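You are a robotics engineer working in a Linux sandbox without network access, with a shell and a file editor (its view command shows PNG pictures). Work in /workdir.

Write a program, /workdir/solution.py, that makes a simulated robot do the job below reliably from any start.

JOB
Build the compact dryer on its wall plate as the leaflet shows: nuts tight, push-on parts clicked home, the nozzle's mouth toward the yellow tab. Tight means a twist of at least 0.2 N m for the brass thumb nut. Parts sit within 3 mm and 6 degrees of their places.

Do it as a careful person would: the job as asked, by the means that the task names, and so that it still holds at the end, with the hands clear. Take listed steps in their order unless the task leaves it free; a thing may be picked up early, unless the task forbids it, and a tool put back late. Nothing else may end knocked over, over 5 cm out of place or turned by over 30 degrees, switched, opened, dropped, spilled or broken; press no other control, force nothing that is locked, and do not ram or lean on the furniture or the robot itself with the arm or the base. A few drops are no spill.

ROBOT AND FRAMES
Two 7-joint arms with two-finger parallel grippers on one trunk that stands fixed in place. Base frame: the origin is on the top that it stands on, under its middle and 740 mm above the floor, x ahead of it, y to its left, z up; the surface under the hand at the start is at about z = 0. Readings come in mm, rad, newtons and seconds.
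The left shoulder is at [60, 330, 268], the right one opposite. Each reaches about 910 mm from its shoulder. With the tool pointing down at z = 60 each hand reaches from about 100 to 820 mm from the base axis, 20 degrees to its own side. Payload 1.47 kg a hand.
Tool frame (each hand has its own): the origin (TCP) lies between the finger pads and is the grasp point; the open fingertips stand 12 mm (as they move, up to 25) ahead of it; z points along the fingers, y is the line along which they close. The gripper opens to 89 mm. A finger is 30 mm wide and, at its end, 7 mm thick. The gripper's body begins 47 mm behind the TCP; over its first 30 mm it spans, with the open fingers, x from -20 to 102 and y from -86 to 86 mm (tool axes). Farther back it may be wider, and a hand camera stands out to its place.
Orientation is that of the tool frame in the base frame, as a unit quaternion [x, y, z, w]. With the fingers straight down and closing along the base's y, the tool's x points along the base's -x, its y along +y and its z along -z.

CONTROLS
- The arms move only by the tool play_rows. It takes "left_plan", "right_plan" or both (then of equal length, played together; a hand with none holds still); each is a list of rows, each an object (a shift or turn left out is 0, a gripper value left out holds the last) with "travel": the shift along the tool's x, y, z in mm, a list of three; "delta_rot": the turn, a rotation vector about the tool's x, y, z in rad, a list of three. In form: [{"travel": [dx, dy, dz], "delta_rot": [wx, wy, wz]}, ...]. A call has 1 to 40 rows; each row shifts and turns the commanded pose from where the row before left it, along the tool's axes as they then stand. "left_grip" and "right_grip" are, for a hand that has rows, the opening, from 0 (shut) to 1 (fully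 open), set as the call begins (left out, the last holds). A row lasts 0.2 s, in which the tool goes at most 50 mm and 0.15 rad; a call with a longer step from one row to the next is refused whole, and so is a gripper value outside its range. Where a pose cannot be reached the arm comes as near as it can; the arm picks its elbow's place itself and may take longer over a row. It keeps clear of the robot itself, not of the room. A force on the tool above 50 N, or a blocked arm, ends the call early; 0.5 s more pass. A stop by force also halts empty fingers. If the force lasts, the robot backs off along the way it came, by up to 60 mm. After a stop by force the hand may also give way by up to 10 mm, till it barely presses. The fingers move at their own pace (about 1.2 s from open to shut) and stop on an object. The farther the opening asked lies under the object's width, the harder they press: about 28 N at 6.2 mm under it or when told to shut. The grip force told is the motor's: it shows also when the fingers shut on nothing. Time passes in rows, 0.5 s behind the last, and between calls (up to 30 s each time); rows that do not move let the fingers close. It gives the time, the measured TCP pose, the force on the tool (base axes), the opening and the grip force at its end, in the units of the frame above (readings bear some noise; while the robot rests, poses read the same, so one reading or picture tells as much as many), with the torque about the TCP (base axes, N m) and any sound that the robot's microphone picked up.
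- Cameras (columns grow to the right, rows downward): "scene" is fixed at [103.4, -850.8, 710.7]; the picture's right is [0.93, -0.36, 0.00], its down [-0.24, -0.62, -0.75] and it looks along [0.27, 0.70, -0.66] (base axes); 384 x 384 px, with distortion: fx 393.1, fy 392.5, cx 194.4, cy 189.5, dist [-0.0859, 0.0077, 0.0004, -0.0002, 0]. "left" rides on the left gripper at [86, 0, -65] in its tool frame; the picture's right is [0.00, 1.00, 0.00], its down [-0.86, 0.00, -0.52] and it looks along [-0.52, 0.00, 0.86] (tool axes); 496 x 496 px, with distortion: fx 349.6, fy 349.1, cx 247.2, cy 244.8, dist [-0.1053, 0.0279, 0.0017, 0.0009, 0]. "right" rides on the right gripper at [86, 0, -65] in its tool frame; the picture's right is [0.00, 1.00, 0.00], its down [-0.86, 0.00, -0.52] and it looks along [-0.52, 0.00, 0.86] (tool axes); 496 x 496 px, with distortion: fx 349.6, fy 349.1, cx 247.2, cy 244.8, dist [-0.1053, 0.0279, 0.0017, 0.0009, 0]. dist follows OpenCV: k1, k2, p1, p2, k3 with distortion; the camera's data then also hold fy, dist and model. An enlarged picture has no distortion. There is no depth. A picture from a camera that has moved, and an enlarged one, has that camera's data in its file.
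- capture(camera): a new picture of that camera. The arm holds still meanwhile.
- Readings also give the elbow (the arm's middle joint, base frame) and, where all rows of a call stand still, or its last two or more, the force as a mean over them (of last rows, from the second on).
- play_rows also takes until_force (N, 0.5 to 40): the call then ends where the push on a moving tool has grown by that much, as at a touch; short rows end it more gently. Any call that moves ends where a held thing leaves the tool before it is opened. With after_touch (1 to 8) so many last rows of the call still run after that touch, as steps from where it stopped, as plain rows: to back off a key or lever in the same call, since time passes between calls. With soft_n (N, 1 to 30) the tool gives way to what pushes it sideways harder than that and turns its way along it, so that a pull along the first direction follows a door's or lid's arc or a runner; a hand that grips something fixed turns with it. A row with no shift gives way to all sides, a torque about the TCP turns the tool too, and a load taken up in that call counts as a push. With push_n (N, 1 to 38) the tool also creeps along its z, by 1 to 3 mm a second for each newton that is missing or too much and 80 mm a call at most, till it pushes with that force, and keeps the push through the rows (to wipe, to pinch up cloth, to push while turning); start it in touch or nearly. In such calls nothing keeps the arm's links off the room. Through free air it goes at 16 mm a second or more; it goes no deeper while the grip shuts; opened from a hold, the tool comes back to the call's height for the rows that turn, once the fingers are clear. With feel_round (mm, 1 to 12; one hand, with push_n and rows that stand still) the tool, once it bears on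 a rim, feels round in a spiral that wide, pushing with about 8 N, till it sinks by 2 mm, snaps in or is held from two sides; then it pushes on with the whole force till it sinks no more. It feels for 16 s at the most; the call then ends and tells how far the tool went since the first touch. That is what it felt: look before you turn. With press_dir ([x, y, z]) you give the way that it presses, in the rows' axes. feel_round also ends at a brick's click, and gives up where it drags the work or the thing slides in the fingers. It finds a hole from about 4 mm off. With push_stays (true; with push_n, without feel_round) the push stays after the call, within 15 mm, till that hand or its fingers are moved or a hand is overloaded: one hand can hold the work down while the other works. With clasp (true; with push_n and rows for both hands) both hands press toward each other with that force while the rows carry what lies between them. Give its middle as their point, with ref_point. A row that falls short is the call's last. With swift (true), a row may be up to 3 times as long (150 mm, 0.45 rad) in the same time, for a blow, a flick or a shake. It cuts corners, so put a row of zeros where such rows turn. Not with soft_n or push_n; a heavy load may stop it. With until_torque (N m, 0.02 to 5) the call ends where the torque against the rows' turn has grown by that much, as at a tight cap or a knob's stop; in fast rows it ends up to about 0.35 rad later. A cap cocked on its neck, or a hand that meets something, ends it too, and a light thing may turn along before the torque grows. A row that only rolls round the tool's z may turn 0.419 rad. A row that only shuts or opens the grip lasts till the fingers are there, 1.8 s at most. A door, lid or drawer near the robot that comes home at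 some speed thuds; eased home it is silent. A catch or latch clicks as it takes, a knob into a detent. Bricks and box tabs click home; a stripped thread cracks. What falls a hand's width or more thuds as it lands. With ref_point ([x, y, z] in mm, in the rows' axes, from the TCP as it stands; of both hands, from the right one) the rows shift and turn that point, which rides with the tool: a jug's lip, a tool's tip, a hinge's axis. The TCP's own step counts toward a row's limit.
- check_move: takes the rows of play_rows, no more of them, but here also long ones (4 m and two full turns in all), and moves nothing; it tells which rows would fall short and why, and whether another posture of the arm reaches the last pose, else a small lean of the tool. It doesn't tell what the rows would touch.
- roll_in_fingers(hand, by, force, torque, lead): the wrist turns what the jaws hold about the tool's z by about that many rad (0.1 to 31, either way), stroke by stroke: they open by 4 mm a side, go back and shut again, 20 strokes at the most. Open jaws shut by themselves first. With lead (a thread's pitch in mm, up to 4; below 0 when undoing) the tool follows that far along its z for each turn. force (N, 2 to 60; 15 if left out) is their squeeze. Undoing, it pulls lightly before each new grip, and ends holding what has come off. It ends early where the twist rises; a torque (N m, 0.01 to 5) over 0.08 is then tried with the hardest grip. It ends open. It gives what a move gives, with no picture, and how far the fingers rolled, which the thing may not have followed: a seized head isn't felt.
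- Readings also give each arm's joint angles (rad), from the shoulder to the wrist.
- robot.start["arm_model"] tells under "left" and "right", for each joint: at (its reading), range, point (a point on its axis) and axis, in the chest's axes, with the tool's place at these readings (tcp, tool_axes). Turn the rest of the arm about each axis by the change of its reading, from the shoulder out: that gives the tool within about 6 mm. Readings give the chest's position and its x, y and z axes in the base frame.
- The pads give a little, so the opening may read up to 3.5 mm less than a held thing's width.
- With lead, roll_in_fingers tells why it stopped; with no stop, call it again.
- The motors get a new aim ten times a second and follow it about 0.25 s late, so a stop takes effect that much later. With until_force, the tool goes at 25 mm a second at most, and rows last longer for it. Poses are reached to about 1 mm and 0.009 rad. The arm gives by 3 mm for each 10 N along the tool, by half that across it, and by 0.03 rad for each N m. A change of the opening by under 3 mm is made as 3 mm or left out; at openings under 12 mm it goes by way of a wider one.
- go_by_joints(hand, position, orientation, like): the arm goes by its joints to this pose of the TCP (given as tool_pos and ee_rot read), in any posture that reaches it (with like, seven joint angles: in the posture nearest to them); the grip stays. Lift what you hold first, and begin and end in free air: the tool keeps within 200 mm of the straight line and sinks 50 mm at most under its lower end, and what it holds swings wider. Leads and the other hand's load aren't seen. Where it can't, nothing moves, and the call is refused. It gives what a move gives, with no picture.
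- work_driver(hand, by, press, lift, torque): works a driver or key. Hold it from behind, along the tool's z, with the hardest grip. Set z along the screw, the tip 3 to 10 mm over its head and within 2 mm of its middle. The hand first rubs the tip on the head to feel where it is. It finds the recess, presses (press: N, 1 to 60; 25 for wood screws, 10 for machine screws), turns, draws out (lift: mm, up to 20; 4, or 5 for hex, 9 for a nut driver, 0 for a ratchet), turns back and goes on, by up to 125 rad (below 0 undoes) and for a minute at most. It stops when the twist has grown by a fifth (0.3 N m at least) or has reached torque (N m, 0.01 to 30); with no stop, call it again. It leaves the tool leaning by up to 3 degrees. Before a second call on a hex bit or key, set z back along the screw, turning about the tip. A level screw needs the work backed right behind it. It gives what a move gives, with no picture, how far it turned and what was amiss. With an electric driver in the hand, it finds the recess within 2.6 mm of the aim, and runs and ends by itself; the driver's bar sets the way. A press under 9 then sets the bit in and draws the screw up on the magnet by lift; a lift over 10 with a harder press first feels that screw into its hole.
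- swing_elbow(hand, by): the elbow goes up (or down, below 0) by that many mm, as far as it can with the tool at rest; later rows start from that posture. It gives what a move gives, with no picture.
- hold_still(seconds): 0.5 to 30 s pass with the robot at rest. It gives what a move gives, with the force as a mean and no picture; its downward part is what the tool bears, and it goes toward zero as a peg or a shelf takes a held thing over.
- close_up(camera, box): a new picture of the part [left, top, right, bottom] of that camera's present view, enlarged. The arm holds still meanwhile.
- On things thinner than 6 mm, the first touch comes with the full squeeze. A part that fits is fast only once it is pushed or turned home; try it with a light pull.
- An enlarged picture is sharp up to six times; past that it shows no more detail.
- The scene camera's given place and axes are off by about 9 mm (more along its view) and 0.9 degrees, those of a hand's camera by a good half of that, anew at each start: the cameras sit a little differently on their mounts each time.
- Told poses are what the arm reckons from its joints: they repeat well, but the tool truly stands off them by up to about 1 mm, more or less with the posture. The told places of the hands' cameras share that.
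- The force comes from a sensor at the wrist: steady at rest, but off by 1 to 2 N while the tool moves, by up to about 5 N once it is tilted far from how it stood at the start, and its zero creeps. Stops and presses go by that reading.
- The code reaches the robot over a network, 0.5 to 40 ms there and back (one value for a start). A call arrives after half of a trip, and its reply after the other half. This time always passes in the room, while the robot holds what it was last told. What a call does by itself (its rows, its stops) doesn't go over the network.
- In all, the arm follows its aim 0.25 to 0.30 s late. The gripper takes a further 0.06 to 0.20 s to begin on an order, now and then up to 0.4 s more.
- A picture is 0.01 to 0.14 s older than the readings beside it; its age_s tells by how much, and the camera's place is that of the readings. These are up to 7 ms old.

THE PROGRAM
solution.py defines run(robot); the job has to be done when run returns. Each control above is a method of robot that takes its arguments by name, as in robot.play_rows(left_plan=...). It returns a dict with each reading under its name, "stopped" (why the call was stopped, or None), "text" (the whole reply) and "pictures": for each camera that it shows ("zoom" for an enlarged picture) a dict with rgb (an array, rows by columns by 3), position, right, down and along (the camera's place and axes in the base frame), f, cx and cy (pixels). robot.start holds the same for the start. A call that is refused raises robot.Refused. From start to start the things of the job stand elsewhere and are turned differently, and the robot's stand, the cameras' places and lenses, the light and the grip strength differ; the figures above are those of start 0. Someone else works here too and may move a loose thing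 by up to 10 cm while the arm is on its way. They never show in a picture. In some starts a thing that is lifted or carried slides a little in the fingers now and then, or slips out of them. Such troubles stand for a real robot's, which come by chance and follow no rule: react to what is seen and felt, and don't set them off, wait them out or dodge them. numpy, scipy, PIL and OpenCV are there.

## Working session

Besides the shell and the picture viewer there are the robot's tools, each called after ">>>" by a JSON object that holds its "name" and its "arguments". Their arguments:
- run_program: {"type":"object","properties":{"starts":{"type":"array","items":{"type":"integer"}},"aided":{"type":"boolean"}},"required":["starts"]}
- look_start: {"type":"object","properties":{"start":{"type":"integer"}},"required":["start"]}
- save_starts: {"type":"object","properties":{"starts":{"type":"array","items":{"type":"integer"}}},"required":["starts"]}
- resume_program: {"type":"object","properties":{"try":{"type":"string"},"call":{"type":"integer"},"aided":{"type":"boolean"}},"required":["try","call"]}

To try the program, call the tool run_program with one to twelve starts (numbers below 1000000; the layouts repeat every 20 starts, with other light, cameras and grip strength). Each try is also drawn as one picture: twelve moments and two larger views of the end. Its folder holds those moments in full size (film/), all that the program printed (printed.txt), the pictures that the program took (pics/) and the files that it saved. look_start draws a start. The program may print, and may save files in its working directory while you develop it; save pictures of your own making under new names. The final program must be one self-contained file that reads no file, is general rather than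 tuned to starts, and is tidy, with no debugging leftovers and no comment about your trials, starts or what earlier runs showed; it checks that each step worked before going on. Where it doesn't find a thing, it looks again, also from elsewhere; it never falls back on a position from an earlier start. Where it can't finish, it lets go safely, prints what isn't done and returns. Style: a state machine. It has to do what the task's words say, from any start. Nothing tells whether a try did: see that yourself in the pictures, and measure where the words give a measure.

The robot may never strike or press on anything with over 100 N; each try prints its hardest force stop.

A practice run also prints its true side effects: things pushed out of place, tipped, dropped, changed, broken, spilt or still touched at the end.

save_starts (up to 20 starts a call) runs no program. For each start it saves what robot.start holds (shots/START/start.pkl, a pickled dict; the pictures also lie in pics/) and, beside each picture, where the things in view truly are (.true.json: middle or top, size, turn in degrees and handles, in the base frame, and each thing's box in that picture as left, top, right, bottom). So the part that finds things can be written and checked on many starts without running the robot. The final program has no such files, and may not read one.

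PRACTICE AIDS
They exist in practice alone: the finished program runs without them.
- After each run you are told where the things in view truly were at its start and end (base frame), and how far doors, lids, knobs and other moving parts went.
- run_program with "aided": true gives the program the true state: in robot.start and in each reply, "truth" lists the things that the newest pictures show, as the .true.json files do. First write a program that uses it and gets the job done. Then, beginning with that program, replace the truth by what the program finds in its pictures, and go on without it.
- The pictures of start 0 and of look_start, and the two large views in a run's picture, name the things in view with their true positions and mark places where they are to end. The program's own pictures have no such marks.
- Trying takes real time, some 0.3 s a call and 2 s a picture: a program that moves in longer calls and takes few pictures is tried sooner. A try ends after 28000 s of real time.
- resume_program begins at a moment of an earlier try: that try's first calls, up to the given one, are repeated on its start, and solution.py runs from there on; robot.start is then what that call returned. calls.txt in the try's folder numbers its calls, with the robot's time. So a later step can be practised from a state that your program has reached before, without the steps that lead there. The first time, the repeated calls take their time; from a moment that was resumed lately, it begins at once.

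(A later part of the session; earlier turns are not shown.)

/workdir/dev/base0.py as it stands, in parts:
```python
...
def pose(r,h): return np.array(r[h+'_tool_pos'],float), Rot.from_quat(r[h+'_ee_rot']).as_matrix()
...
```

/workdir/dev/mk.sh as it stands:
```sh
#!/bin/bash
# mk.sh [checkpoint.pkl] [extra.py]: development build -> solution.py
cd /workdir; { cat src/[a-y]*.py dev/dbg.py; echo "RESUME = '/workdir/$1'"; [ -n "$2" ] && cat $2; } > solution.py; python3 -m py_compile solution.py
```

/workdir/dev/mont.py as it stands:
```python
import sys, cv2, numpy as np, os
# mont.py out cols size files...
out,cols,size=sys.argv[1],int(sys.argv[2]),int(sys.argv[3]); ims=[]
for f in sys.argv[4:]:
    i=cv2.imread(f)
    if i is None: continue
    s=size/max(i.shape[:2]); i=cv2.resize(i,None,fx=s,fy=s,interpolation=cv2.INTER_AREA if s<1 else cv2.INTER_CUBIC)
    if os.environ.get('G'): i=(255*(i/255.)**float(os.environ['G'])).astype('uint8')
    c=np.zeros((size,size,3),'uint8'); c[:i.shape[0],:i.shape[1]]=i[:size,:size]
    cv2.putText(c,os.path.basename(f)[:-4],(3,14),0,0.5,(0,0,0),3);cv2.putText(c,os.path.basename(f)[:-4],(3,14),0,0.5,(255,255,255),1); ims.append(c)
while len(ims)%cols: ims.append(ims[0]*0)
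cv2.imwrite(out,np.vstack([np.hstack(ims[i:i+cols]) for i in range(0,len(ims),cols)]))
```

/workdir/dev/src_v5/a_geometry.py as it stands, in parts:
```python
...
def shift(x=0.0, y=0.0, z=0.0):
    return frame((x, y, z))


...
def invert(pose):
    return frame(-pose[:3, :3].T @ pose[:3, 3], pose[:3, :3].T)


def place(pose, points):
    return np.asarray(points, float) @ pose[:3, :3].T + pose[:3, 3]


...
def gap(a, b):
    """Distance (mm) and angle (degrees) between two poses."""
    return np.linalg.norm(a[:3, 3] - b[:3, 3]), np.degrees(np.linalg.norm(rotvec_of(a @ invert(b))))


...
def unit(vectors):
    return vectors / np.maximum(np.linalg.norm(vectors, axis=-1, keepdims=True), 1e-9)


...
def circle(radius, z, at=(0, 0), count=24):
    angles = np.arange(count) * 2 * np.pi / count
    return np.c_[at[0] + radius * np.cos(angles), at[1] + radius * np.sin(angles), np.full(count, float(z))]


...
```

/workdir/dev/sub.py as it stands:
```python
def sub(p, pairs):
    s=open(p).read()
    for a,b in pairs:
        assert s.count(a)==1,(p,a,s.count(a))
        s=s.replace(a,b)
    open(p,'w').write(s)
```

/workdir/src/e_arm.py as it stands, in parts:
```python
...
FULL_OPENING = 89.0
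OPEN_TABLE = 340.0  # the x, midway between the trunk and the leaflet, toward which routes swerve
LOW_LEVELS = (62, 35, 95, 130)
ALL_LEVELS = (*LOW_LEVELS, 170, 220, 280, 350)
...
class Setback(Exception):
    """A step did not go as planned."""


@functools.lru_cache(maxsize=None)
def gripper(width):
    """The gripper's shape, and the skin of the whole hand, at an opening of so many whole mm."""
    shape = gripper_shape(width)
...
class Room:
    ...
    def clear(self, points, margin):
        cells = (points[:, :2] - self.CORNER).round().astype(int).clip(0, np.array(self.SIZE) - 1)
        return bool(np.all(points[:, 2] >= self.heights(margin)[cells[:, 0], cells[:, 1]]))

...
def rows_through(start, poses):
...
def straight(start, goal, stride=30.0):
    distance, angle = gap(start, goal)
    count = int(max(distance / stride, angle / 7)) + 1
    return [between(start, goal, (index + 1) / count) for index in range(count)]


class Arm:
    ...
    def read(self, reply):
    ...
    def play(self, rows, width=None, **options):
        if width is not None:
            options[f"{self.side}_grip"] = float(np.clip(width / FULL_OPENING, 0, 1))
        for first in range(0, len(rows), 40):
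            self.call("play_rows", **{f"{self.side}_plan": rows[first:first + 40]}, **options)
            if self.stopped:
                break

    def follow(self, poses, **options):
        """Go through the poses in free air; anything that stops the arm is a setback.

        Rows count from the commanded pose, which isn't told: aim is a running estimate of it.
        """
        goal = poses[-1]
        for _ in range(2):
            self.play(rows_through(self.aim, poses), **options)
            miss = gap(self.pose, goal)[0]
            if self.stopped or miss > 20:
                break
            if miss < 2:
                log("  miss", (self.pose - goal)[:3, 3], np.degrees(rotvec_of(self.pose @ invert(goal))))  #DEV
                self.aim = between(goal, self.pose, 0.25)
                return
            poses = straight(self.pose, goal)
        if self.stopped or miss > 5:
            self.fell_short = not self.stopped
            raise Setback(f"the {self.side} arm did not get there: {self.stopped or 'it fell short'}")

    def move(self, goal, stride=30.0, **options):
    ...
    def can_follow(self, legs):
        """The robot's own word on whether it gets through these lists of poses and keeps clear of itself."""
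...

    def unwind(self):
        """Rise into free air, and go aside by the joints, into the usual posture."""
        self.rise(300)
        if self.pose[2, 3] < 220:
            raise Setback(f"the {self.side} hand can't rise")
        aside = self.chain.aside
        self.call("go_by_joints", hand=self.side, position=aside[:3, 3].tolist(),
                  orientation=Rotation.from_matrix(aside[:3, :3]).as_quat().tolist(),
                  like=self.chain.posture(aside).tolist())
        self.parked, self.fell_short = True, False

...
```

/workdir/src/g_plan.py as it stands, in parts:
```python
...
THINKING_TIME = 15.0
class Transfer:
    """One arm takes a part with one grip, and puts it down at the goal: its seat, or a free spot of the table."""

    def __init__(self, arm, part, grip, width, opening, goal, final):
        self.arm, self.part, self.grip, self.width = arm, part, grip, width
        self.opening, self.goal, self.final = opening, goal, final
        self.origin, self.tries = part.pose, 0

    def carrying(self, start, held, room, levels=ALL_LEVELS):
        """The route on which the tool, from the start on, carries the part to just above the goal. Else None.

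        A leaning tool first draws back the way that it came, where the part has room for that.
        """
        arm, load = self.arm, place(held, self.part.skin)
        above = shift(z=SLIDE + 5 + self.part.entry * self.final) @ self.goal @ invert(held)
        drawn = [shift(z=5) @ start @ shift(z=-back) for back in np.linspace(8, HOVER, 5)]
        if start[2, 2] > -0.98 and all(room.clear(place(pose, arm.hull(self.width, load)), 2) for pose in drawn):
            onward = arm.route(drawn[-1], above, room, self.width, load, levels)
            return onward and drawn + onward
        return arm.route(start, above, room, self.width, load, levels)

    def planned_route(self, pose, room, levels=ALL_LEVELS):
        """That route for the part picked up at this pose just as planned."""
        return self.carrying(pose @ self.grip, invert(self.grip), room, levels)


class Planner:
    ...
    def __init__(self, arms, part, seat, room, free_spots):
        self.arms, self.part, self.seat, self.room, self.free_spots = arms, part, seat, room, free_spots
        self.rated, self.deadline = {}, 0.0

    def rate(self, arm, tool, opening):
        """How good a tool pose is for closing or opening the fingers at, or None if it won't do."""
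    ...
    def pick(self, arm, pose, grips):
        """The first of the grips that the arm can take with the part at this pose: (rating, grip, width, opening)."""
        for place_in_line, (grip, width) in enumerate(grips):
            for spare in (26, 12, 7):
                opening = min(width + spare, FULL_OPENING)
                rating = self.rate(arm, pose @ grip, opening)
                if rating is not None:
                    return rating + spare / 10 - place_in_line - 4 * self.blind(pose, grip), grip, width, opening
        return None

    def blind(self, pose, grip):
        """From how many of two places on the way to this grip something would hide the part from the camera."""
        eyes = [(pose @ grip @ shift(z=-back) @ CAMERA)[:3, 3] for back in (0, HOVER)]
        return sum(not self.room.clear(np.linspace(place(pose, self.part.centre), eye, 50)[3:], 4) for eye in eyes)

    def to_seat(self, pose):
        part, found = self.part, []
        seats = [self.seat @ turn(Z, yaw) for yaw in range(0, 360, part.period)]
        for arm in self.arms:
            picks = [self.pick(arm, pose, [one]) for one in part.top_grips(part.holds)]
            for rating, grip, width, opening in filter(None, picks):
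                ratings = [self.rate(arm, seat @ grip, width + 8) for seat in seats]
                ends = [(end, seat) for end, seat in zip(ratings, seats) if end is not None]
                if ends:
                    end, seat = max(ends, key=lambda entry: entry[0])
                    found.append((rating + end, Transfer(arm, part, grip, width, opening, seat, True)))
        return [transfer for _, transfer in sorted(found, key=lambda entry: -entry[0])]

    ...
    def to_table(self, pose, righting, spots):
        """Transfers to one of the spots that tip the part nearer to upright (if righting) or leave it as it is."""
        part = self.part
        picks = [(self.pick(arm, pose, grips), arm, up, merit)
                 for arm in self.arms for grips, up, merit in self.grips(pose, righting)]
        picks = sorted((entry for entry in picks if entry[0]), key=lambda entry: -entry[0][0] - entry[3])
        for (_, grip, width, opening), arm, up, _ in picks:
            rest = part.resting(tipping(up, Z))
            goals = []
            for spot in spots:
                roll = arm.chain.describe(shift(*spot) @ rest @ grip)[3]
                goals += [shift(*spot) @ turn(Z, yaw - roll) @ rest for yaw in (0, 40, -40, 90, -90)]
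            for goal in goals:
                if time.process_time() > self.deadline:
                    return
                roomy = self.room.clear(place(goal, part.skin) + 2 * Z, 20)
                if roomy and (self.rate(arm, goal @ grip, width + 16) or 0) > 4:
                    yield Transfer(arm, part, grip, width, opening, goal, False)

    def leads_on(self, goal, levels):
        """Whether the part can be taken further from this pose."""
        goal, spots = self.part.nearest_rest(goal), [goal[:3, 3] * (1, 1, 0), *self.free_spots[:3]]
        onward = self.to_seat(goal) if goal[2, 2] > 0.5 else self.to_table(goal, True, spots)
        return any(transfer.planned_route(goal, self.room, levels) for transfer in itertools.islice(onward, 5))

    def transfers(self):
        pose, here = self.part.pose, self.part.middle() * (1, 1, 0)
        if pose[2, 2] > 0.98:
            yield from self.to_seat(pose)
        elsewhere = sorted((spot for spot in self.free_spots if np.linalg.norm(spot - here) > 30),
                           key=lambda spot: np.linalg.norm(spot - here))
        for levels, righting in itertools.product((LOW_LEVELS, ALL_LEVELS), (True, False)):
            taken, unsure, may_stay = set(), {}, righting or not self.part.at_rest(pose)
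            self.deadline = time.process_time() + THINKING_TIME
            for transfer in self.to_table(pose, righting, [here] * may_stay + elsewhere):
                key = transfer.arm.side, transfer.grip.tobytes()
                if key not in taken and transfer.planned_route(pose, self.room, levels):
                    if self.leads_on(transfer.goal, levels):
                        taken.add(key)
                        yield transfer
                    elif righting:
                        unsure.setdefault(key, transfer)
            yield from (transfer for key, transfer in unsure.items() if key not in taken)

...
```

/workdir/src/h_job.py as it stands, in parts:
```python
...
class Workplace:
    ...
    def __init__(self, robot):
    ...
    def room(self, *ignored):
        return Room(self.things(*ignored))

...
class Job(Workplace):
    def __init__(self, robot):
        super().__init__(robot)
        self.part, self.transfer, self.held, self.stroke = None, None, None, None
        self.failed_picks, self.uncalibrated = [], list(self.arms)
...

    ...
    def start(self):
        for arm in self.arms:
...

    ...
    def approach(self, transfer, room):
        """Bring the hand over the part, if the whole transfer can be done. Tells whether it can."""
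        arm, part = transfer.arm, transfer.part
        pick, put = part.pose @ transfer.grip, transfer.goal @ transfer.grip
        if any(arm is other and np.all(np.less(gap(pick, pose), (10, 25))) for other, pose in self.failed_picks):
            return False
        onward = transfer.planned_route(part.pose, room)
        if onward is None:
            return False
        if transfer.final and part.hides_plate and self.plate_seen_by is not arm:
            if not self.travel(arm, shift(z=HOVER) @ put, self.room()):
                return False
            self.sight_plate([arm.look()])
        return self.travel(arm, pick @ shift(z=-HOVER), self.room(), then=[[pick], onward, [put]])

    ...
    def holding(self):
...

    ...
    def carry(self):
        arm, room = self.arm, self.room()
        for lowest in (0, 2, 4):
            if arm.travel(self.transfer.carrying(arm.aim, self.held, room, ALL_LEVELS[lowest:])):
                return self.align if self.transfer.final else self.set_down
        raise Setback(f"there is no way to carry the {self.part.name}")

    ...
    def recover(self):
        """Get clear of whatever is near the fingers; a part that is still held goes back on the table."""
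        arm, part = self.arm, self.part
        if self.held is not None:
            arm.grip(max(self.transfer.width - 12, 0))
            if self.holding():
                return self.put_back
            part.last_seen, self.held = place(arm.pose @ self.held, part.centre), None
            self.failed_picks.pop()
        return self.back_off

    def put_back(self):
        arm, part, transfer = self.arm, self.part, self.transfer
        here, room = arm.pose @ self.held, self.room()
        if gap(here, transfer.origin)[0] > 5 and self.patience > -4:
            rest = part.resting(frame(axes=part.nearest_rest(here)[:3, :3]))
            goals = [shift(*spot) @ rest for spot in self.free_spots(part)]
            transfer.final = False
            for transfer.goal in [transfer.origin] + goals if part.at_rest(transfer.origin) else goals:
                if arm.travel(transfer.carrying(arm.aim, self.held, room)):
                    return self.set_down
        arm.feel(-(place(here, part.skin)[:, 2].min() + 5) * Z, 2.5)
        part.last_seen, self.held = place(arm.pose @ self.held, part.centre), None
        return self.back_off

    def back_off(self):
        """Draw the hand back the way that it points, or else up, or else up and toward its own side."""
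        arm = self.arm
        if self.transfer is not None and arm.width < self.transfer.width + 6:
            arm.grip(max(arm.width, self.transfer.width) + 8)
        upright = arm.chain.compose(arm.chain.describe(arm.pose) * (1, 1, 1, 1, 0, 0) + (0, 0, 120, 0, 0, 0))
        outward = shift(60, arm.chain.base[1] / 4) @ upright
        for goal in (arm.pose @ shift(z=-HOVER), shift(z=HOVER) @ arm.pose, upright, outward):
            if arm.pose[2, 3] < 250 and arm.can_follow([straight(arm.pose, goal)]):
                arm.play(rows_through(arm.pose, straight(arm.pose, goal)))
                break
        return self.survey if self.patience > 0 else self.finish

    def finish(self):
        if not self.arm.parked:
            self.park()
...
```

```bash
cd /workdir; sed -n 1,241p src/b_things.py | grep -v '^$' | head -215
```

```text
# ---------------------------------------------------------------------------
# The things. Each has its origin under its middle, z up, and x away from the yellow tab once it is fitted.
# ---------------------------------------------------------------------------
PLATE_TOP = 4.0
STUDS = ((36, -32), (36, 76))
POST_TOP, STUD_TOP = 66.6, 82.0
def plate_shape():
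    shape = Shape(3.0)
    shape.prism([rectangle(184, 204, z) for z in (0, PLATE_TOP)])
    shape.prism([rectangle(16, 60, z, (-100, 0)) for z in (0, PLATE_TOP - 0.4)])
    for at, outer, inner, top in (((-48, 0), 24.5, 21, 18), ((36, 22), 26.9, 24, 19.9), ((-12, -66), 17, 14.2, 21.9)):
        shape.lathe([(outer, PLATE_TOP), (outer, top)], at, bore=inner)
        shape.ring(inner, PLATE_TOP, at)
        shape.ring(inner + 0.6, top - 0.6, at)
    for at, length, width, top in (((48, -68), 43, 35, 16), ((-60, -60), 23, 39, 14), ((-50, 62), 33, 21, 16)):
        hole = [rectangle(length - 5.8, width - 5.8, z, at) for z in (PLATE_TOP, top + 1)]
        shape.prism([rectangle(length, width, z, at) for z in (PLATE_TOP, top)], np.vstack(hole))
        shape.loop(hole[0])
    for at in STUDS:
        shape.lathe([(6, PLATE_TOP), (6, POST_TOP)], at)
        shape.lathe([(3, POST_TOP), (3, STUD_TOP - 1), (2, STUD_TOP)], at, rings=[2])
    for side in (-1, 1):
        shape.solids.append(Solid(brick((80 * side, 84 * side), (-39, 51), (PLATE_TOP, 18))))
        shape.solids.append(Solid(brick((-29, 15), (90 * side, 94 * side), (PLATE_TOP, 18))))
    return shape
def block_shape(length, width, height):
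    shape = Shape(1.5)
    shape.prism([rectangle(length - inset, width - inset, z) for inset, z in ((2.4, 0), (0, 2), (0, height))])
    return shape
def panel(x, ys, zs):
    return np.array([[x, ys[i], zs[j]] for i, j in ((0, 0), (1, 0), (1, 1), (0, 1))], float)
def fuse_shape():
    shape = block_shape(26, 14, 32)
    shape.loop(rectangle(18, 6.2, 32.1))
    return shape
def terminal_shape():
    shape = block_shape(16, 32, 28)
    for y in (-10, 0, 10):
        shape.ring(3.1, 28.1, (0, y))
    return shape
def timer_shape():
    shape = block_shape(36, 28, 42)
    shape.ring(8, 42.1)
    for x in (-18.1, 18.1):
        shape.loop(panel(x, (-12, 12), (20, 36)))
    return shape
def motor_shape():
    shape = Shape(1.5)
    shape.lathe([(21.5, 0), (23, 1.5), (23, 34.4), (21.5, 35.9)], rings=[1, 2, 3])
    shape.lathe([(6, 35.9), (6, 37.2)], rings=[1])
    shape.lathe([(3, 37.2), (3, 52), (2, 53)], rings=[2])
    for radius, z in ((23, 17.5), (23, 29.5), (18.8, 35.9), (11.1, 35.9)):
        shape.ring(radius, z)
    return shape
def capacitor_shape():
    shape = Shape(1.5)
    shape.lathe([(12.4, 0), (13.5, 1.1), (13.5, 50.9), (12.4, 52)], rings=[1, 2])
    for radius, z in ((13.5, 42), (13.5, 47.9), (10.8, 52.1)):
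        shape.ring(radius, z)
    return shape
def fan_shape():
    shape = Shape(1.5)
    shape.lathe([(28, 0), (28, 21.6)], bore=22.4)
    shape.lathe([(8, 2), (8, 15.6)], rings=[1])
    shape.lathe([(27.5, 0), (27.5, 2.2)], rings=[])
    for radius, z in ((22.4, 21.6), (28, 2.2), (28, 20.2), (3.35, 15.6)):
        shape.ring(radius, z)
    return shape
def housing_shape():
    shape = Shape(1.8)
    shape.lathe([(34.45, 0), (34.45, 44.4), (33, 45.8)], rings=[0, 1])
    shape.lathe([(20.5, 46), (20.5, 58.8), (19.5, 59.8)], bore=17, rings=[0, 1])
    shape.ring(17.05, 59.8)
    shape.prism([rectangle(28, 29.7, z, (-43, -17.1)) for z in (1, 32.4)])
    for side in (-1, 1):
        shape.lathe([(9.5, 42.3), (9.5, 45.7)], (0, 54 * side), bore=4.1)
        shape.solids.append(Solid(brick((-8, 8), (30 * side, 49 * side), (42.3, 45.9))))
        for z in (42.3, 45.8):
            shape.ring(4.1, z, (0, 54 * side))
            for x in (-8, 8):
                shape.line((x, 35 * side, z), (x, 48 * side, z))
    return shape
def nut_shape():
    shape = Shape(1.0)
    shape.lathe([(7.6, 0), (7.6, 8.9)], rings=[0])
    shape.lathe([(12.4, 8.9), (12.4, 18.8), (11.5, 19.8)], rings=[0, 2])
    shape.ring(3.4, 19.8)
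    return shape
def heater_shape():
    shape = Shape(1.5)
    shape.lathe([(18.4, 0), (20, 1.6), (20, 78)], rings=[1, 2])
    shape.ring(20, 16)
    shape.ring(17, 78)
    return shape
def filter_shape():
    shape = Shape(1.5)
    shape.lathe([(26.45, 0), (26.45, 18)])
    for radius in (5, 10, 15, 20):
        shape.ring(radius, 18)
    return shape
COVER_TOP = 96.3
COLLAR, BEZEL = (-48, 0), (-48, 56.7)
def cover_shape():
    shape = Shape(3.0)
    corners = [np.vstack([circle(radius, z, corner[:2], 12) for corner in rectangle(159, 179, 0)])
               for radius, z in ((8, 0), (8, COVER_TOP - 4), (5.5, COVER_TOP - 0.5))]
    shape.solids.append(Solid(np.vstack(corners)))
    for z, inset in ((0, 0), (COVER_TOP - 2.6, 0.65)):
        for side in (-1, 1):
            shape.line((side * (87.5 - inset), -86, z), (side * (87.5 - inset), 86, z))
            shape.line((-76, side * (97.5 - inset), z), (76, side * (97.5 - inset), z))
    for slot in range(7):
        outline = rectangle(2.8, 65.7, COVER_TOP - 0.25, (15.3 + 7 * slot, 22.1))
        for side, shape.spacing in enumerate((0.6, 5.0, 0.6, 5.0)):
            shape.line(outline[side - 4], outline[side - 3])
    shape.spacing = 1.2
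    shape.lathe([(22.95, COVER_TOP), (22.95, 110.5), (21.8, 111.8)], COLLAR, bore=18.7, rings=[0, 1])
    shape.lathe([(15.25, COVER_TOP), (15.25, 105.7)], BEZEL, bore=10.5, rings=[1])
    for radius, z, at in ((18.7, 111.8, COLLAR), (18.6, 96.4, COLLAR), (11.75, 105.7, BEZEL), (10.25, 104.1, BEZEL)):
        shape.ring(radius, z, at)
    return shape
def button_shape():
    shape = Shape(1.0)
    shape.lathe([(9.5, 0), (9.5, 7.9)], rings=[0])
    shape.lathe([(14, 7.9), (14, 16.4), (12, 18.4)])
    return shape
def nozzle_shape():
    shape = Shape(1.5)
    shape.lathe([(27.05, 0), (27.05, 17.4), (26.9, 26), (23, 36.8), (12, 41), (1, 42)], rings=[0, 1, 3])
    shape.ring(25.2, 0)
    shape.solids.append(Solid(brick((-37, -10), (-17.2, 17.2), (20, 35.7))))
    shape.spacing = 1.0
    for z, root in ((36, -17), (19.7, -22)):
        shape.line((-36.4, -15, z), (-36.4, 15, z))
        for y in (-17.15, 17.15):
            shape.line((-35, y, z), (root, y, z))
    for y in (-17.15, 17.15):
        shape.line((-36.6, y, 21), (-36.6, y, 35))
    shape.spacing = 2.0
    for y in range(-12, 13, 6):
        shape.loop(panel(-37.3, (y - 2.1, y + 2.1), (21.7, 34.9)))
    return shape
def leaflet_shape():
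    """The leaflet on its stand and the wall behind it, with the origin at the middle of the leaflet's foot."""
    shape = Shape(8.0)
    shape.loop(np.array([[0, -210, 0], [0, 210, 0], [153, 210, 265], [153, -210, 265]], float))
    for x in range(0, 150, 10):
        shape.solids.append(Solid(brick((x + 3, 195), (-210, 210), (0, min(1.73 * (x + 3), 265)))))
    shape.solids.append(Solid(brick((185, 400), (-1000, 1000), (0, 600))))
    return shape
def robot_shape(bases):
    """The trunk and the upright parts of the arms, in the base frame."""
    shape = Shape()
    shape.solids += [Solid(np.vstack([circle(54, z) for z in (0, 100)])),
                     Solid(brick((-60, 68), (-48, 48), (100, 140))),
                     Solid(brick((-60, 20), (-25, 25), (140, 300)))]
    for base in bases:
        shape.solids += [Solid(np.vstack([circle(66, z, base) for z in (0, 14)])),
                         Solid(np.vstack([circle(58, z, base) for z in (0, 240)]))]
    return shape
def fingertip(width):
    """How far the fingertips stand ahead of the tool's origin at this opening."""
    return np.interp(width, (0, 22, 44.5, 66.3, 88.7), (24.5, 25.2, 23.4, 19.4, 12.2))
def gripper_shape(width):
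    """The fingers and the body that they stand on, in the tool's frame."""
    shape, tip, pad = Shape(), fingertip(width), width / 2
    for side in (-1, 1):
        link = [(pad + 3, tip - 42), (pad + 19, tip - 42), (pad + 49, tip - 66), (pad + 44, tip - 84), (20, -90)]
        shape.solids += [Solid(brick((-15, 15), (side * pad, side * (pad + 7.5)), (tip - 11, tip))),
                         Solid(brick((-15, 15), (side * pad, side * (pad + 15)), (tip - 48, tip - 11))),
                         Solid([(x, side * y, z) for x in (-10, 10) for y, z in link])]
    shape.solids.append(Solid(np.vstack([rectangle(40, 104, -46), rectangle(76, 104, -145)])))
    return shape
def wrist_shape():
    """The camera and the rest of the hand, in the tool's frame."""
    shape, camera = Shape(), [(109, -85), (98, -67), (72, -83), (84, -101)]
    shape.solids += [Solid(np.vstack([circle(40, z, count=10) for z in (-145, -290)])),
                     Solid(brick((-12, 12), (-57, 57), (-180, -152))),
                     Solid(brick((-60, -30), (-18, 18), (-122, -81))), Solid(brick((0, 32), (-52, 52), (-90, -46))),
                     Solid([(x, y, z) for y in (-16, 16) for x, z in camera]),
                     Solid([(x, y, z) for y in (-6, 6) for x, z in ((80, -88), (80, -102), (35, -112), (35, -130))])]
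    return shape
def skin(shape, spacing):
    """Points all over the shape's solids, about that far apart."""
    points = []
    for solid in shape.solids:
        for a, b, c in solid.corners[ConvexHull(solid.corners).simplices]:
            steps = int(max(np.linalg.norm(a - b), np.linalg.norm(b - c), np.linalg.norm(c - a)) / spacing) + 1
            shares = np.array([(i, j, steps - i - j) for i in range(steps + 1) for j in range(steps + 1 - i)]) / steps
            points.append(shares @ (a, b, c))
    points = np.vstack(points)
    return np.vstack([shape.corners(), points[np.unique((points / spacing).round(), axis=0, return_index=True)[1]]])
```

```bash
cd /workdir; python3 dev/mont.py pics/a.png 3 400 runs/038_start110/ov/26[0-2]*.jpg runs/038_start110/ov/26[4-6]*.jpg; ls runs/038_start110/ck* runs/038_start116/ck*
```

```text
runs/038_start110/ck_1018.pkl
runs/038_start110/ck_331.pkl
runs/038_start110/ck_382.pkl
runs/038_start110/ck_438.pkl
runs/038_start110/ck_580.pkl
runs/038_start110/ck_748.pkl
runs/038_start110/ck_879.pkl
runs/038_start110/ck_96.pkl
runs/038_start116/ck_1073.pkl
runs/038_start116/ck_139.pkl
runs/038_start116/ck_1510.pkl
runs/038_start116/ck_1611.pkl
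runs/038_start116/ck_1744.pkl
runs/038_start116/ck_1793.pkl
runs/038_start116/ck_1845.pkl
runs/038_start116/ck_186.pkl
runs/038_start116/ck_2340.pkl
runs/038_start116/ck_236.pkl
runs/038_start116/ck_322.pkl
runs/038_start116/ck_463.pkl
runs/038_start116/ck_558.pkl
runs/038_start116/ck_630.pkl
runs/038_start116/ck_887.pkl
```

View /workdir/pics/a.png

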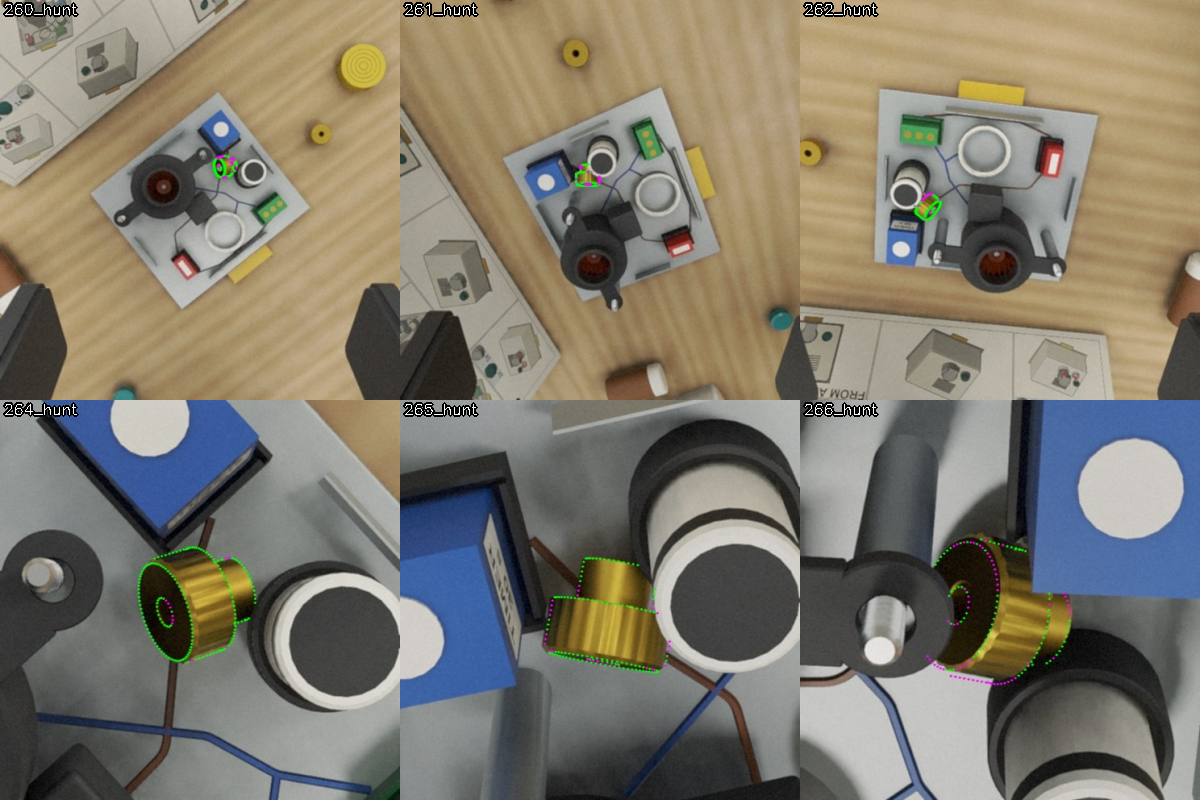

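```bash
cd /workdir; cat > /tmp/e1.py <<'EOF'
exec(open('/workdir/dev/sub.py').read())
sub('src/g_plan.py', [
('''    def __init__(self, arm, part, grip, width, opening, goal, final):
        self.arm, self.part, self.grip, self.width = arm, part, grip, width
        self.opening, self.goal, self.final = opening, goal, final
        self.origin, self.tries = part.pose, 0
''', '''    def __init__(self, arm, part, grip, width, opening, origin, goal, final):
        self.arm, self.part, self.grip, self.width, self.opening = arm, part, grip, width, opening
        self.origin, self.goal, self.final = origin, goal, final
        self.tries, self.sidesteps = 0, 0
'''),
('''        A leaning tool first draws back the way that it came, where the part has room for that.
''', '''        From a pick, a leaning tool first draws back the way that it came, where the part has room for that.
'''),
('''        if start[2, 2] > -0.98 and all(room.clear(place(pose, arm.hull(self.width, load)), 2) for pose in drawn):
''', '''        leaning_in = start[2, 2] > -0.98 and gap(start @ held, self.origin)[0] < 12
        if leaning_in and all(room.clear(place(pose, arm.hull(self.width, load)), 2) for pose in drawn):
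'''),
('''    def planned_route(self, pose, room, levels=ALL_LEVELS):
        """That route for the part picked up at this pose just as planned."""
        return self.carrying(pose @ self.grip, invert(self.grip), room, levels)
''', '''    def planned_route(self, room, levels=ALL_LEVELS):
        """That route for the part picked up just as planned."""
        return self.carrying(self.origin @ self.grip, invert(self.grip), room, levels)
'''),
('''        self.rated, self.deadline = {}, 0.0
''', '''        self.rated, self.deadline, self.choosy = {}, 0.0, False
'''),
('''            for spare in (26, 12, 7):
                opening = min(width + spare, FULL_OPENING)
                rating = self.rate(arm, pose @ grip, opening)
                if rating is not None:
                    return rating + spare / 10 - place_in_line - 4 * self.blind(pose, grip), grip, width, opening
        return None
''', '''            for spare in (26, 12, 7):
                opening = min(width + spare, FULL_OPENING)
                rating = self.rate(arm, pose @ grip, opening)
                if rating is None:
                    continue
                closing = np.vstack([arm.hull(width), arm.hull((width + opening) / 2)])
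                blind = self.blind(pose, grip)
                if self.room.clear(place(pose @ grip, closing), 1) and not (blind and self.choosy):
                    return rating + spare / 10 - place_in_line - 4 * blind, grip, width, opening
        return None
'''),
('Transfer(arm, part, grip, width, opening, seat, True)', 'Transfer(arm, part, grip, width, opening, pose, seat, True)'),
('Transfer(arm, part, grip, width, opening, goal, False)', 'Transfer(arm, part, grip, width, opening, pose, goal, False)'),
('transfer.planned_route(goal, self.room, levels)', 'transfer.planned_route(self.room, levels)'),
('transfer.planned_route(pose, self.room, levels)', 'transfer.planned_route(self.room, levels)'),
('''    def transfers(self):
''', '''    def transfers(self):
        """To the seat if it can; then to the table, first by low routes and grips with the part in full view."""
'''),
('''            self.deadline = time.process_time() + THINKING_TIME
            for transfer in self.to_table(pose, righting''', '''            self.deadline, self.choosy = time.process_time() + THINKING_TIME, levels is LOW_LEVELS
            for transfer in self.to_table(pose, righting'''),
])
sub('src/e_arm.py', [
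('''    """A step did not go as planned."""
''', '''    """A step did not go as planned."""


class Cornered(Setback):
    """The arm can't go on from where it is."""
'''),
('''        if self.stopped or miss > 5:
            self.fell_short = not self.stopped
            raise Setback(f"the {self.side} arm did not get there: {self.stopped or 'it fell short'}")
''', '''        if self.stopped:
            raise Setback(f"the {self.side} arm did not get there: {self.stopped}")
        if miss > 5:
            self.fell_short = True
            raise Cornered(f"the {self.side} arm fell short")
'''),
('''    def unwind(self):
''', '''    def sidestep(self, room, load=()):
        """Take one step out of a corner, as nearly up and toward the open table as can be. Tells whether it did."""
        hull, home = self.hull(load=load), unit(np.r_[(OPEN_TABLE, self.chain.base[1] / 2) - self.pose[:2, 3], 0])
        ways = [Z, -self.pose[:3, 2], *unit(circle(1, 1, count=12)), *unit(circle(1, 0.1, count=12))]
        for way in sorted(ways, key=lambda way: -way @ (home + Z)):
            poses = straight(self.pose, shift(*50 * way) @ self.pose, 10)
            if all(room.clear(place(pose, hull), 2) for pose in poses[1:]) and self.can_follow([poses]):
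                self.play(rows_through(self.pose, poses))
                return True
        return False

    def unwind(self):
'''),
('raise Setback(f"the {self.side} hand can\'t rise")', 'raise Cornered(f"the {self.side} hand can\'t rise")'),
])
sub('src/h_job.py', [
('transfer.planned_route(part.pose, room)', 'transfer.planned_route(room)'),
('raise Setback(f"there is no way to carry', 'raise Cornered(f"there is no way to carry'),
('''            if self.holding():
                return self.put_back
''', '''            if self.holding():
                return self.step_aside if isinstance(self.trouble, Cornered) else self.put_back
'''),
('''    def put_back(self):
''', '''    def step_aside(self):
        """Try the carry again from a little way off."""
        self.transfer.sidesteps += 1
        if self.transfer.sidesteps < 4 and self.arm.sidestep(self.room(), place(self.held, self.part.skin)):
            return self.carry
        return self.put_back

    def put_back(self):
'''),
('''        """Draw the hand back the way that it points, or else up, or else up and toward its own side."""''',
 '''        """Draw the hand back the way that it points, or else up, or else any way that is free."""'''),
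('''                arm.play(rows_through(arm.pose, straight(arm.pose, goal)))
                break
        return self.survey''', '''                arm.play(rows_through(arm.pose, straight(arm.pose, goal)))
                break
        else:
            if isinstance(self.trouble, Cornered) or arm.pose[2, 3] < 250:
                arm.sidestep(self.room())
        return self.survey'''),
])
EOF
python3 /tmp/e1.py; grep -n "def unit" -A4 src/a_geometry.py; grep -n "def circle" -A5 src/a_geometry.py; grep -n planned_route dev/*.py; cat dev/t_plan.py
```

```text
81:def unit(vectors):
82-    return vectors / np.maximum(np.linalg.norm(vectors, axis=-1, keepdims=True), 1e-9)
83-
84-
85-def tipping(start, end):
90:def circle(radius, z, at=(0, 0), count=24):
91-    angles = np.arange(count) * 2 * np.pi / count
92-    return np.c_[at[0] + radius * np.cos(angles), at[1] + radius * np.sin(angles), np.full(count, float(z))]
93-
94-
95-def rectangle(length, width, z, at=(0, 0)):
dev/_all.py:1482:    def planned_route(self, pose, room, levels=ALL_LEVELS):
dev/_all.py:1592:        return any(transfer.planned_route(goal, self.room, levels) for transfer in itertools.islice(onward, 5))
dev/_all.py:1605:                if key not in taken and transfer.planned_route(pose, self.room, levels):
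dev/_all.py:2035:        onward = transfer.planned_route(part.pose, room)
dev/sol_023.py:1235:    def planned_route(self, pose, room):
dev/sol_023.py:1324:        return any(transfer.planned_route(goal, self.room) for transfer in itertools.islice(onward, 4))
dev/sol_023.py:1337:                if key not in taken and transfer.planned_route(pose, self.room) and self.leads_on(transfer.goal):
dev/sol_023.py:1644:        onward = transfer.planned_route(part.pose, room)
dev/t_15.py:10:    r=tr.planned_route(part.pose,room)
dev/t_plan.py:42:            rt=tr.planned_route(q.pose,job.room(q)); hi=max(place(a@invert(tr.grip),q.skin)[:,2].min() for a in rt)
exec(open('/workdir/dev/data.py').read())
import time
def log(*a): pass
class R:
    Refused=KeyError
    def __init__(s,L): s.start=ld(f'/workdir/shots/{L}/start.pkl')
KIND=['fuse','terminal','timer','motor','capacitor','fan','housing','nut','nut','heater','filter','cover','button','nozzle']
def setup(L,rng):
    job=Job(R(L)); T=truth(L)
    for a in job.arms: a.aim=a.pose=a.chain.aside; a.parked=True
    def get(k):
        for t in T:
            if t['kind']==k: T.remove(t); return t
    tk=lambda t:[v for k,v in t.items() if 'yaw' in k or 'turn' in k or 'deg' in k][0]
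    t=get('plate'); job.plate.pose=shift(*t['centre'][:2])@turn(Z,tk(t)+90)@shift(8)
    t=get('leaflet'); job.leaflet.pose=shift(*t['centre'][:2])@turn(Z,tk(t)+90)@shift(-96) if t else job.plate.pose@shift(180)
    for p,k in zip(job.parts,KIND):
        t=get(k)
        if t is None: continue
        rest=min(p.rests[:3 if p.period==180 else 2],key=lambda r:abs(place(r[0],p.centre)[2]-t['centre'][2]))[0]
        p.pose=shift(*t['centre'][:2])@turn(Z,tk(t)+90 if rest[2,2]>.5 else rng.uniform(0,360))@rest
    py=job.plate.pose[1,3]
    job.bare={(x,y) for x in range(100,600,20) for y in range(-800,801,20) if py-530<y<py+440}
    return job
def sim(L,seed):
    job=setup(L,np.random.default_rng(seed)); out=[]; t0=time.time()
    def travel(arm,goal,room,then=()):
        return arm.route(arm.chain.aside,goal,room,60) is not None
    job.travel=travel; job.sight_plate=lambda *a:None
    for a in job.arms: a.look=lambda *a:None
    job.plate_seen_by=job.arm
    for p,k in zip(job.parts,KIND):
        if p.pose is None: p.fitted=True; job.plate.take_in(p); out.append(k+'?'); continue
        s=''
        for i in range(8):
            job.patience=20
            try: job.choose()
            except Setback as e: s+='FAIL@'+str(p.middle().round()); break
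            tr=job.transfer; q=tr.part; pick=q.pose@tr.grip
            d=np.linalg.norm(place(pick,(0,0,-220))[:2]-tr.arm.chain.base*(1,-1))
            s+=(tr.arm.side[0].upper() if tr.final else tr.arm.side[0])+('' if q is p else f'[{q.name[:4]}]')+(f'({d:.0f})' if d<220 else '')
            rt=tr.planned_route(q.pose,job.room(q)); hi=max(place(a@invert(tr.grip),q.skin)[:,2].min() for a in rt)
            if hi>140: s+=f'^{hi:.0f}'
            if tr.final: break
            q.pose=tr.goal
        else: s+='LOOP'
        out.append(k[:4]+':'+s); p.pose=None; p.fitted=True; job.plate.take_in(p)
    print(L,seed,f'{time.time()-t0:.0f}s',' '.join(out),flush=True)
if __name__=='__main__':
    for L in map(int,sys.argv[2:]): sim(L,int(sys.argv[1]))
```

```bash
cd /workdir; sed -i 's/tr.planned_route(q.pose,job.room(q))/tr.planned_route(job.room(q))/' dev/t_plan.py; sed -i 's/            try: job.choose()/            try:\n                st=job.choose()\n                while st==job.choose: st=st()\n                if st==job.reach_into_corner: raise Setback()/' dev/t_plan.py; head -12 dev/data.py; (time python3 dev/t_plan.py 1 0 1 2 3 4 5 6 7 8 9 > /tmp/p1.txt 2>&1) 2>&1 | grep real & python3 dev/t_plan.py 1 10 11 12 13 14 15 16 17 18 19 > /tmp/p2.txt 2>&1; wait; cat /tmp/p1.txt /tmp/p2.txt | sed 's/\b[a-z]*:[LR]\b//g; s/  */ /g'
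```

```text
exec(open('/workdir/dev/tools.py').read())
SHORT={'white capacitor':'capacitor','fan motor':'motor','black fan housing':'housing','blue timer':'timer','green terminal block':'terminal','red fuse carrier':'fuse','orange fan':'fan','brass thumb nut':'nut','yellow air filter':'filter','brown heater':'heater','white dryer cover':'cover','air nozzle':'nozzle','teal button cap':'button','dryer wall plate':'plate','dryer leaflet':'leaflet'}
def truth(start):
    L=start%20; out={}
    def add(t):
        if t['name'] in SHORT: out[(SHORT[t['name']],tuple(t['centre']))]=dict(t,kind=SHORT[t['name']])
    for f in glob.glob(f'/workdir/shots/{L}/pics/*.true.json'):
        for t in json.load(open(f))['things']: add(t)
    for f in glob.glob('/workdir/runs/010_start*/survey.pkl'):
        if int(f.split('start')[1].split('/')[0])%20==L:
            for k,s,p,pic,tr in ld(f):
                if k=='wide':
real	8m50.885s
0 1 120s fuse:lR term:rrlR time:rL nut:rR nut:lR heat:lrR (195) nozz:rR
1 1 32s fuse:rL term:rR time:rL (199) heater? filt:rR nozz:rL^170
2 1 46s fuse:rr(204)L term:lR time:llL fan:lL nozz:lL^170
3 1 80s fuse:lR term:rrL time:lR fan:rR nut:lR nut:lR heat:llR ^170
4 1 50s fuse:lL term:rlR time:rrL capa:lL heat:lR (202) nozz:lL
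5 1 62s fuse:rrL term:rllR time:rrL motor? nut:lL heat:llL filt:rR ^170
6 1 39s fuse:lrL term:lrR time:lR heat:lrL (212) butt:lL ^170
7 1 17s fuse:rlL terminal? timer? heat:lrL ^170
8 1 36s fuse:r(205)rL term:lR time:lR heat:lrL nozz:lL
9 1 43s fuse:lr(208)L term:rR time:rR moto:lR (211) heat:rL (185)^170
10 1 39s fuse:llR term:lL time:lL heat:lL butt:lL nozz:lL
11 1 77s fuse? term:rrrL time:rL capacitor? heat:lrR filt:lR nozz:rR
12 1 75s fuse:lrR term:rrR time:rrrrR nut:rR heat:lL nozz:rR
13 1 36s fuse? term:lR time:rL moto:lL heat:lL butt:rL ^170
14 1 18s fuse:r(216)lR term:rrL time:lR heat:lR nozz:r(216)L
15 1 31s fuse:llL term:rlR time:rR fan:lR heat:lL nozz:lL
16 1 14s fuse:lR term:lL time:rrR (216) heat:lL (214)^170
17 1 83s fuse:lR term:lL time:lR moto:l(219)L fan:lL nut:lL heat:lrR ^220 (198) 
18 1 94s fuse:rlR term:lrlL capa:lL fan:rL nut:lR heat:llrR nozz:lL
19 1 88s fuse:rlR terminal? time:lR moto:lR nut? heat:lrR filt:rR nozz:rL
```

```bash
cd /workdir; dev/mk.sh none; cat dev/sum.sh
```

```text
#!/bin/bash
# sum.sh NNN: the events of each try of a run
for d in /workdir/runs/$1_*/; do echo "== $(basename $d)"; grep "SETBACK\|SLIPPED\|left the tool\|leant\|REFUSED\|moved?\|^missing\|blocked\|Traceback" $d/log.txt | cut -c1-${W:-170} | head -${N:-25}; grep -c CHECKPOINT $d/log.txt; done
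```

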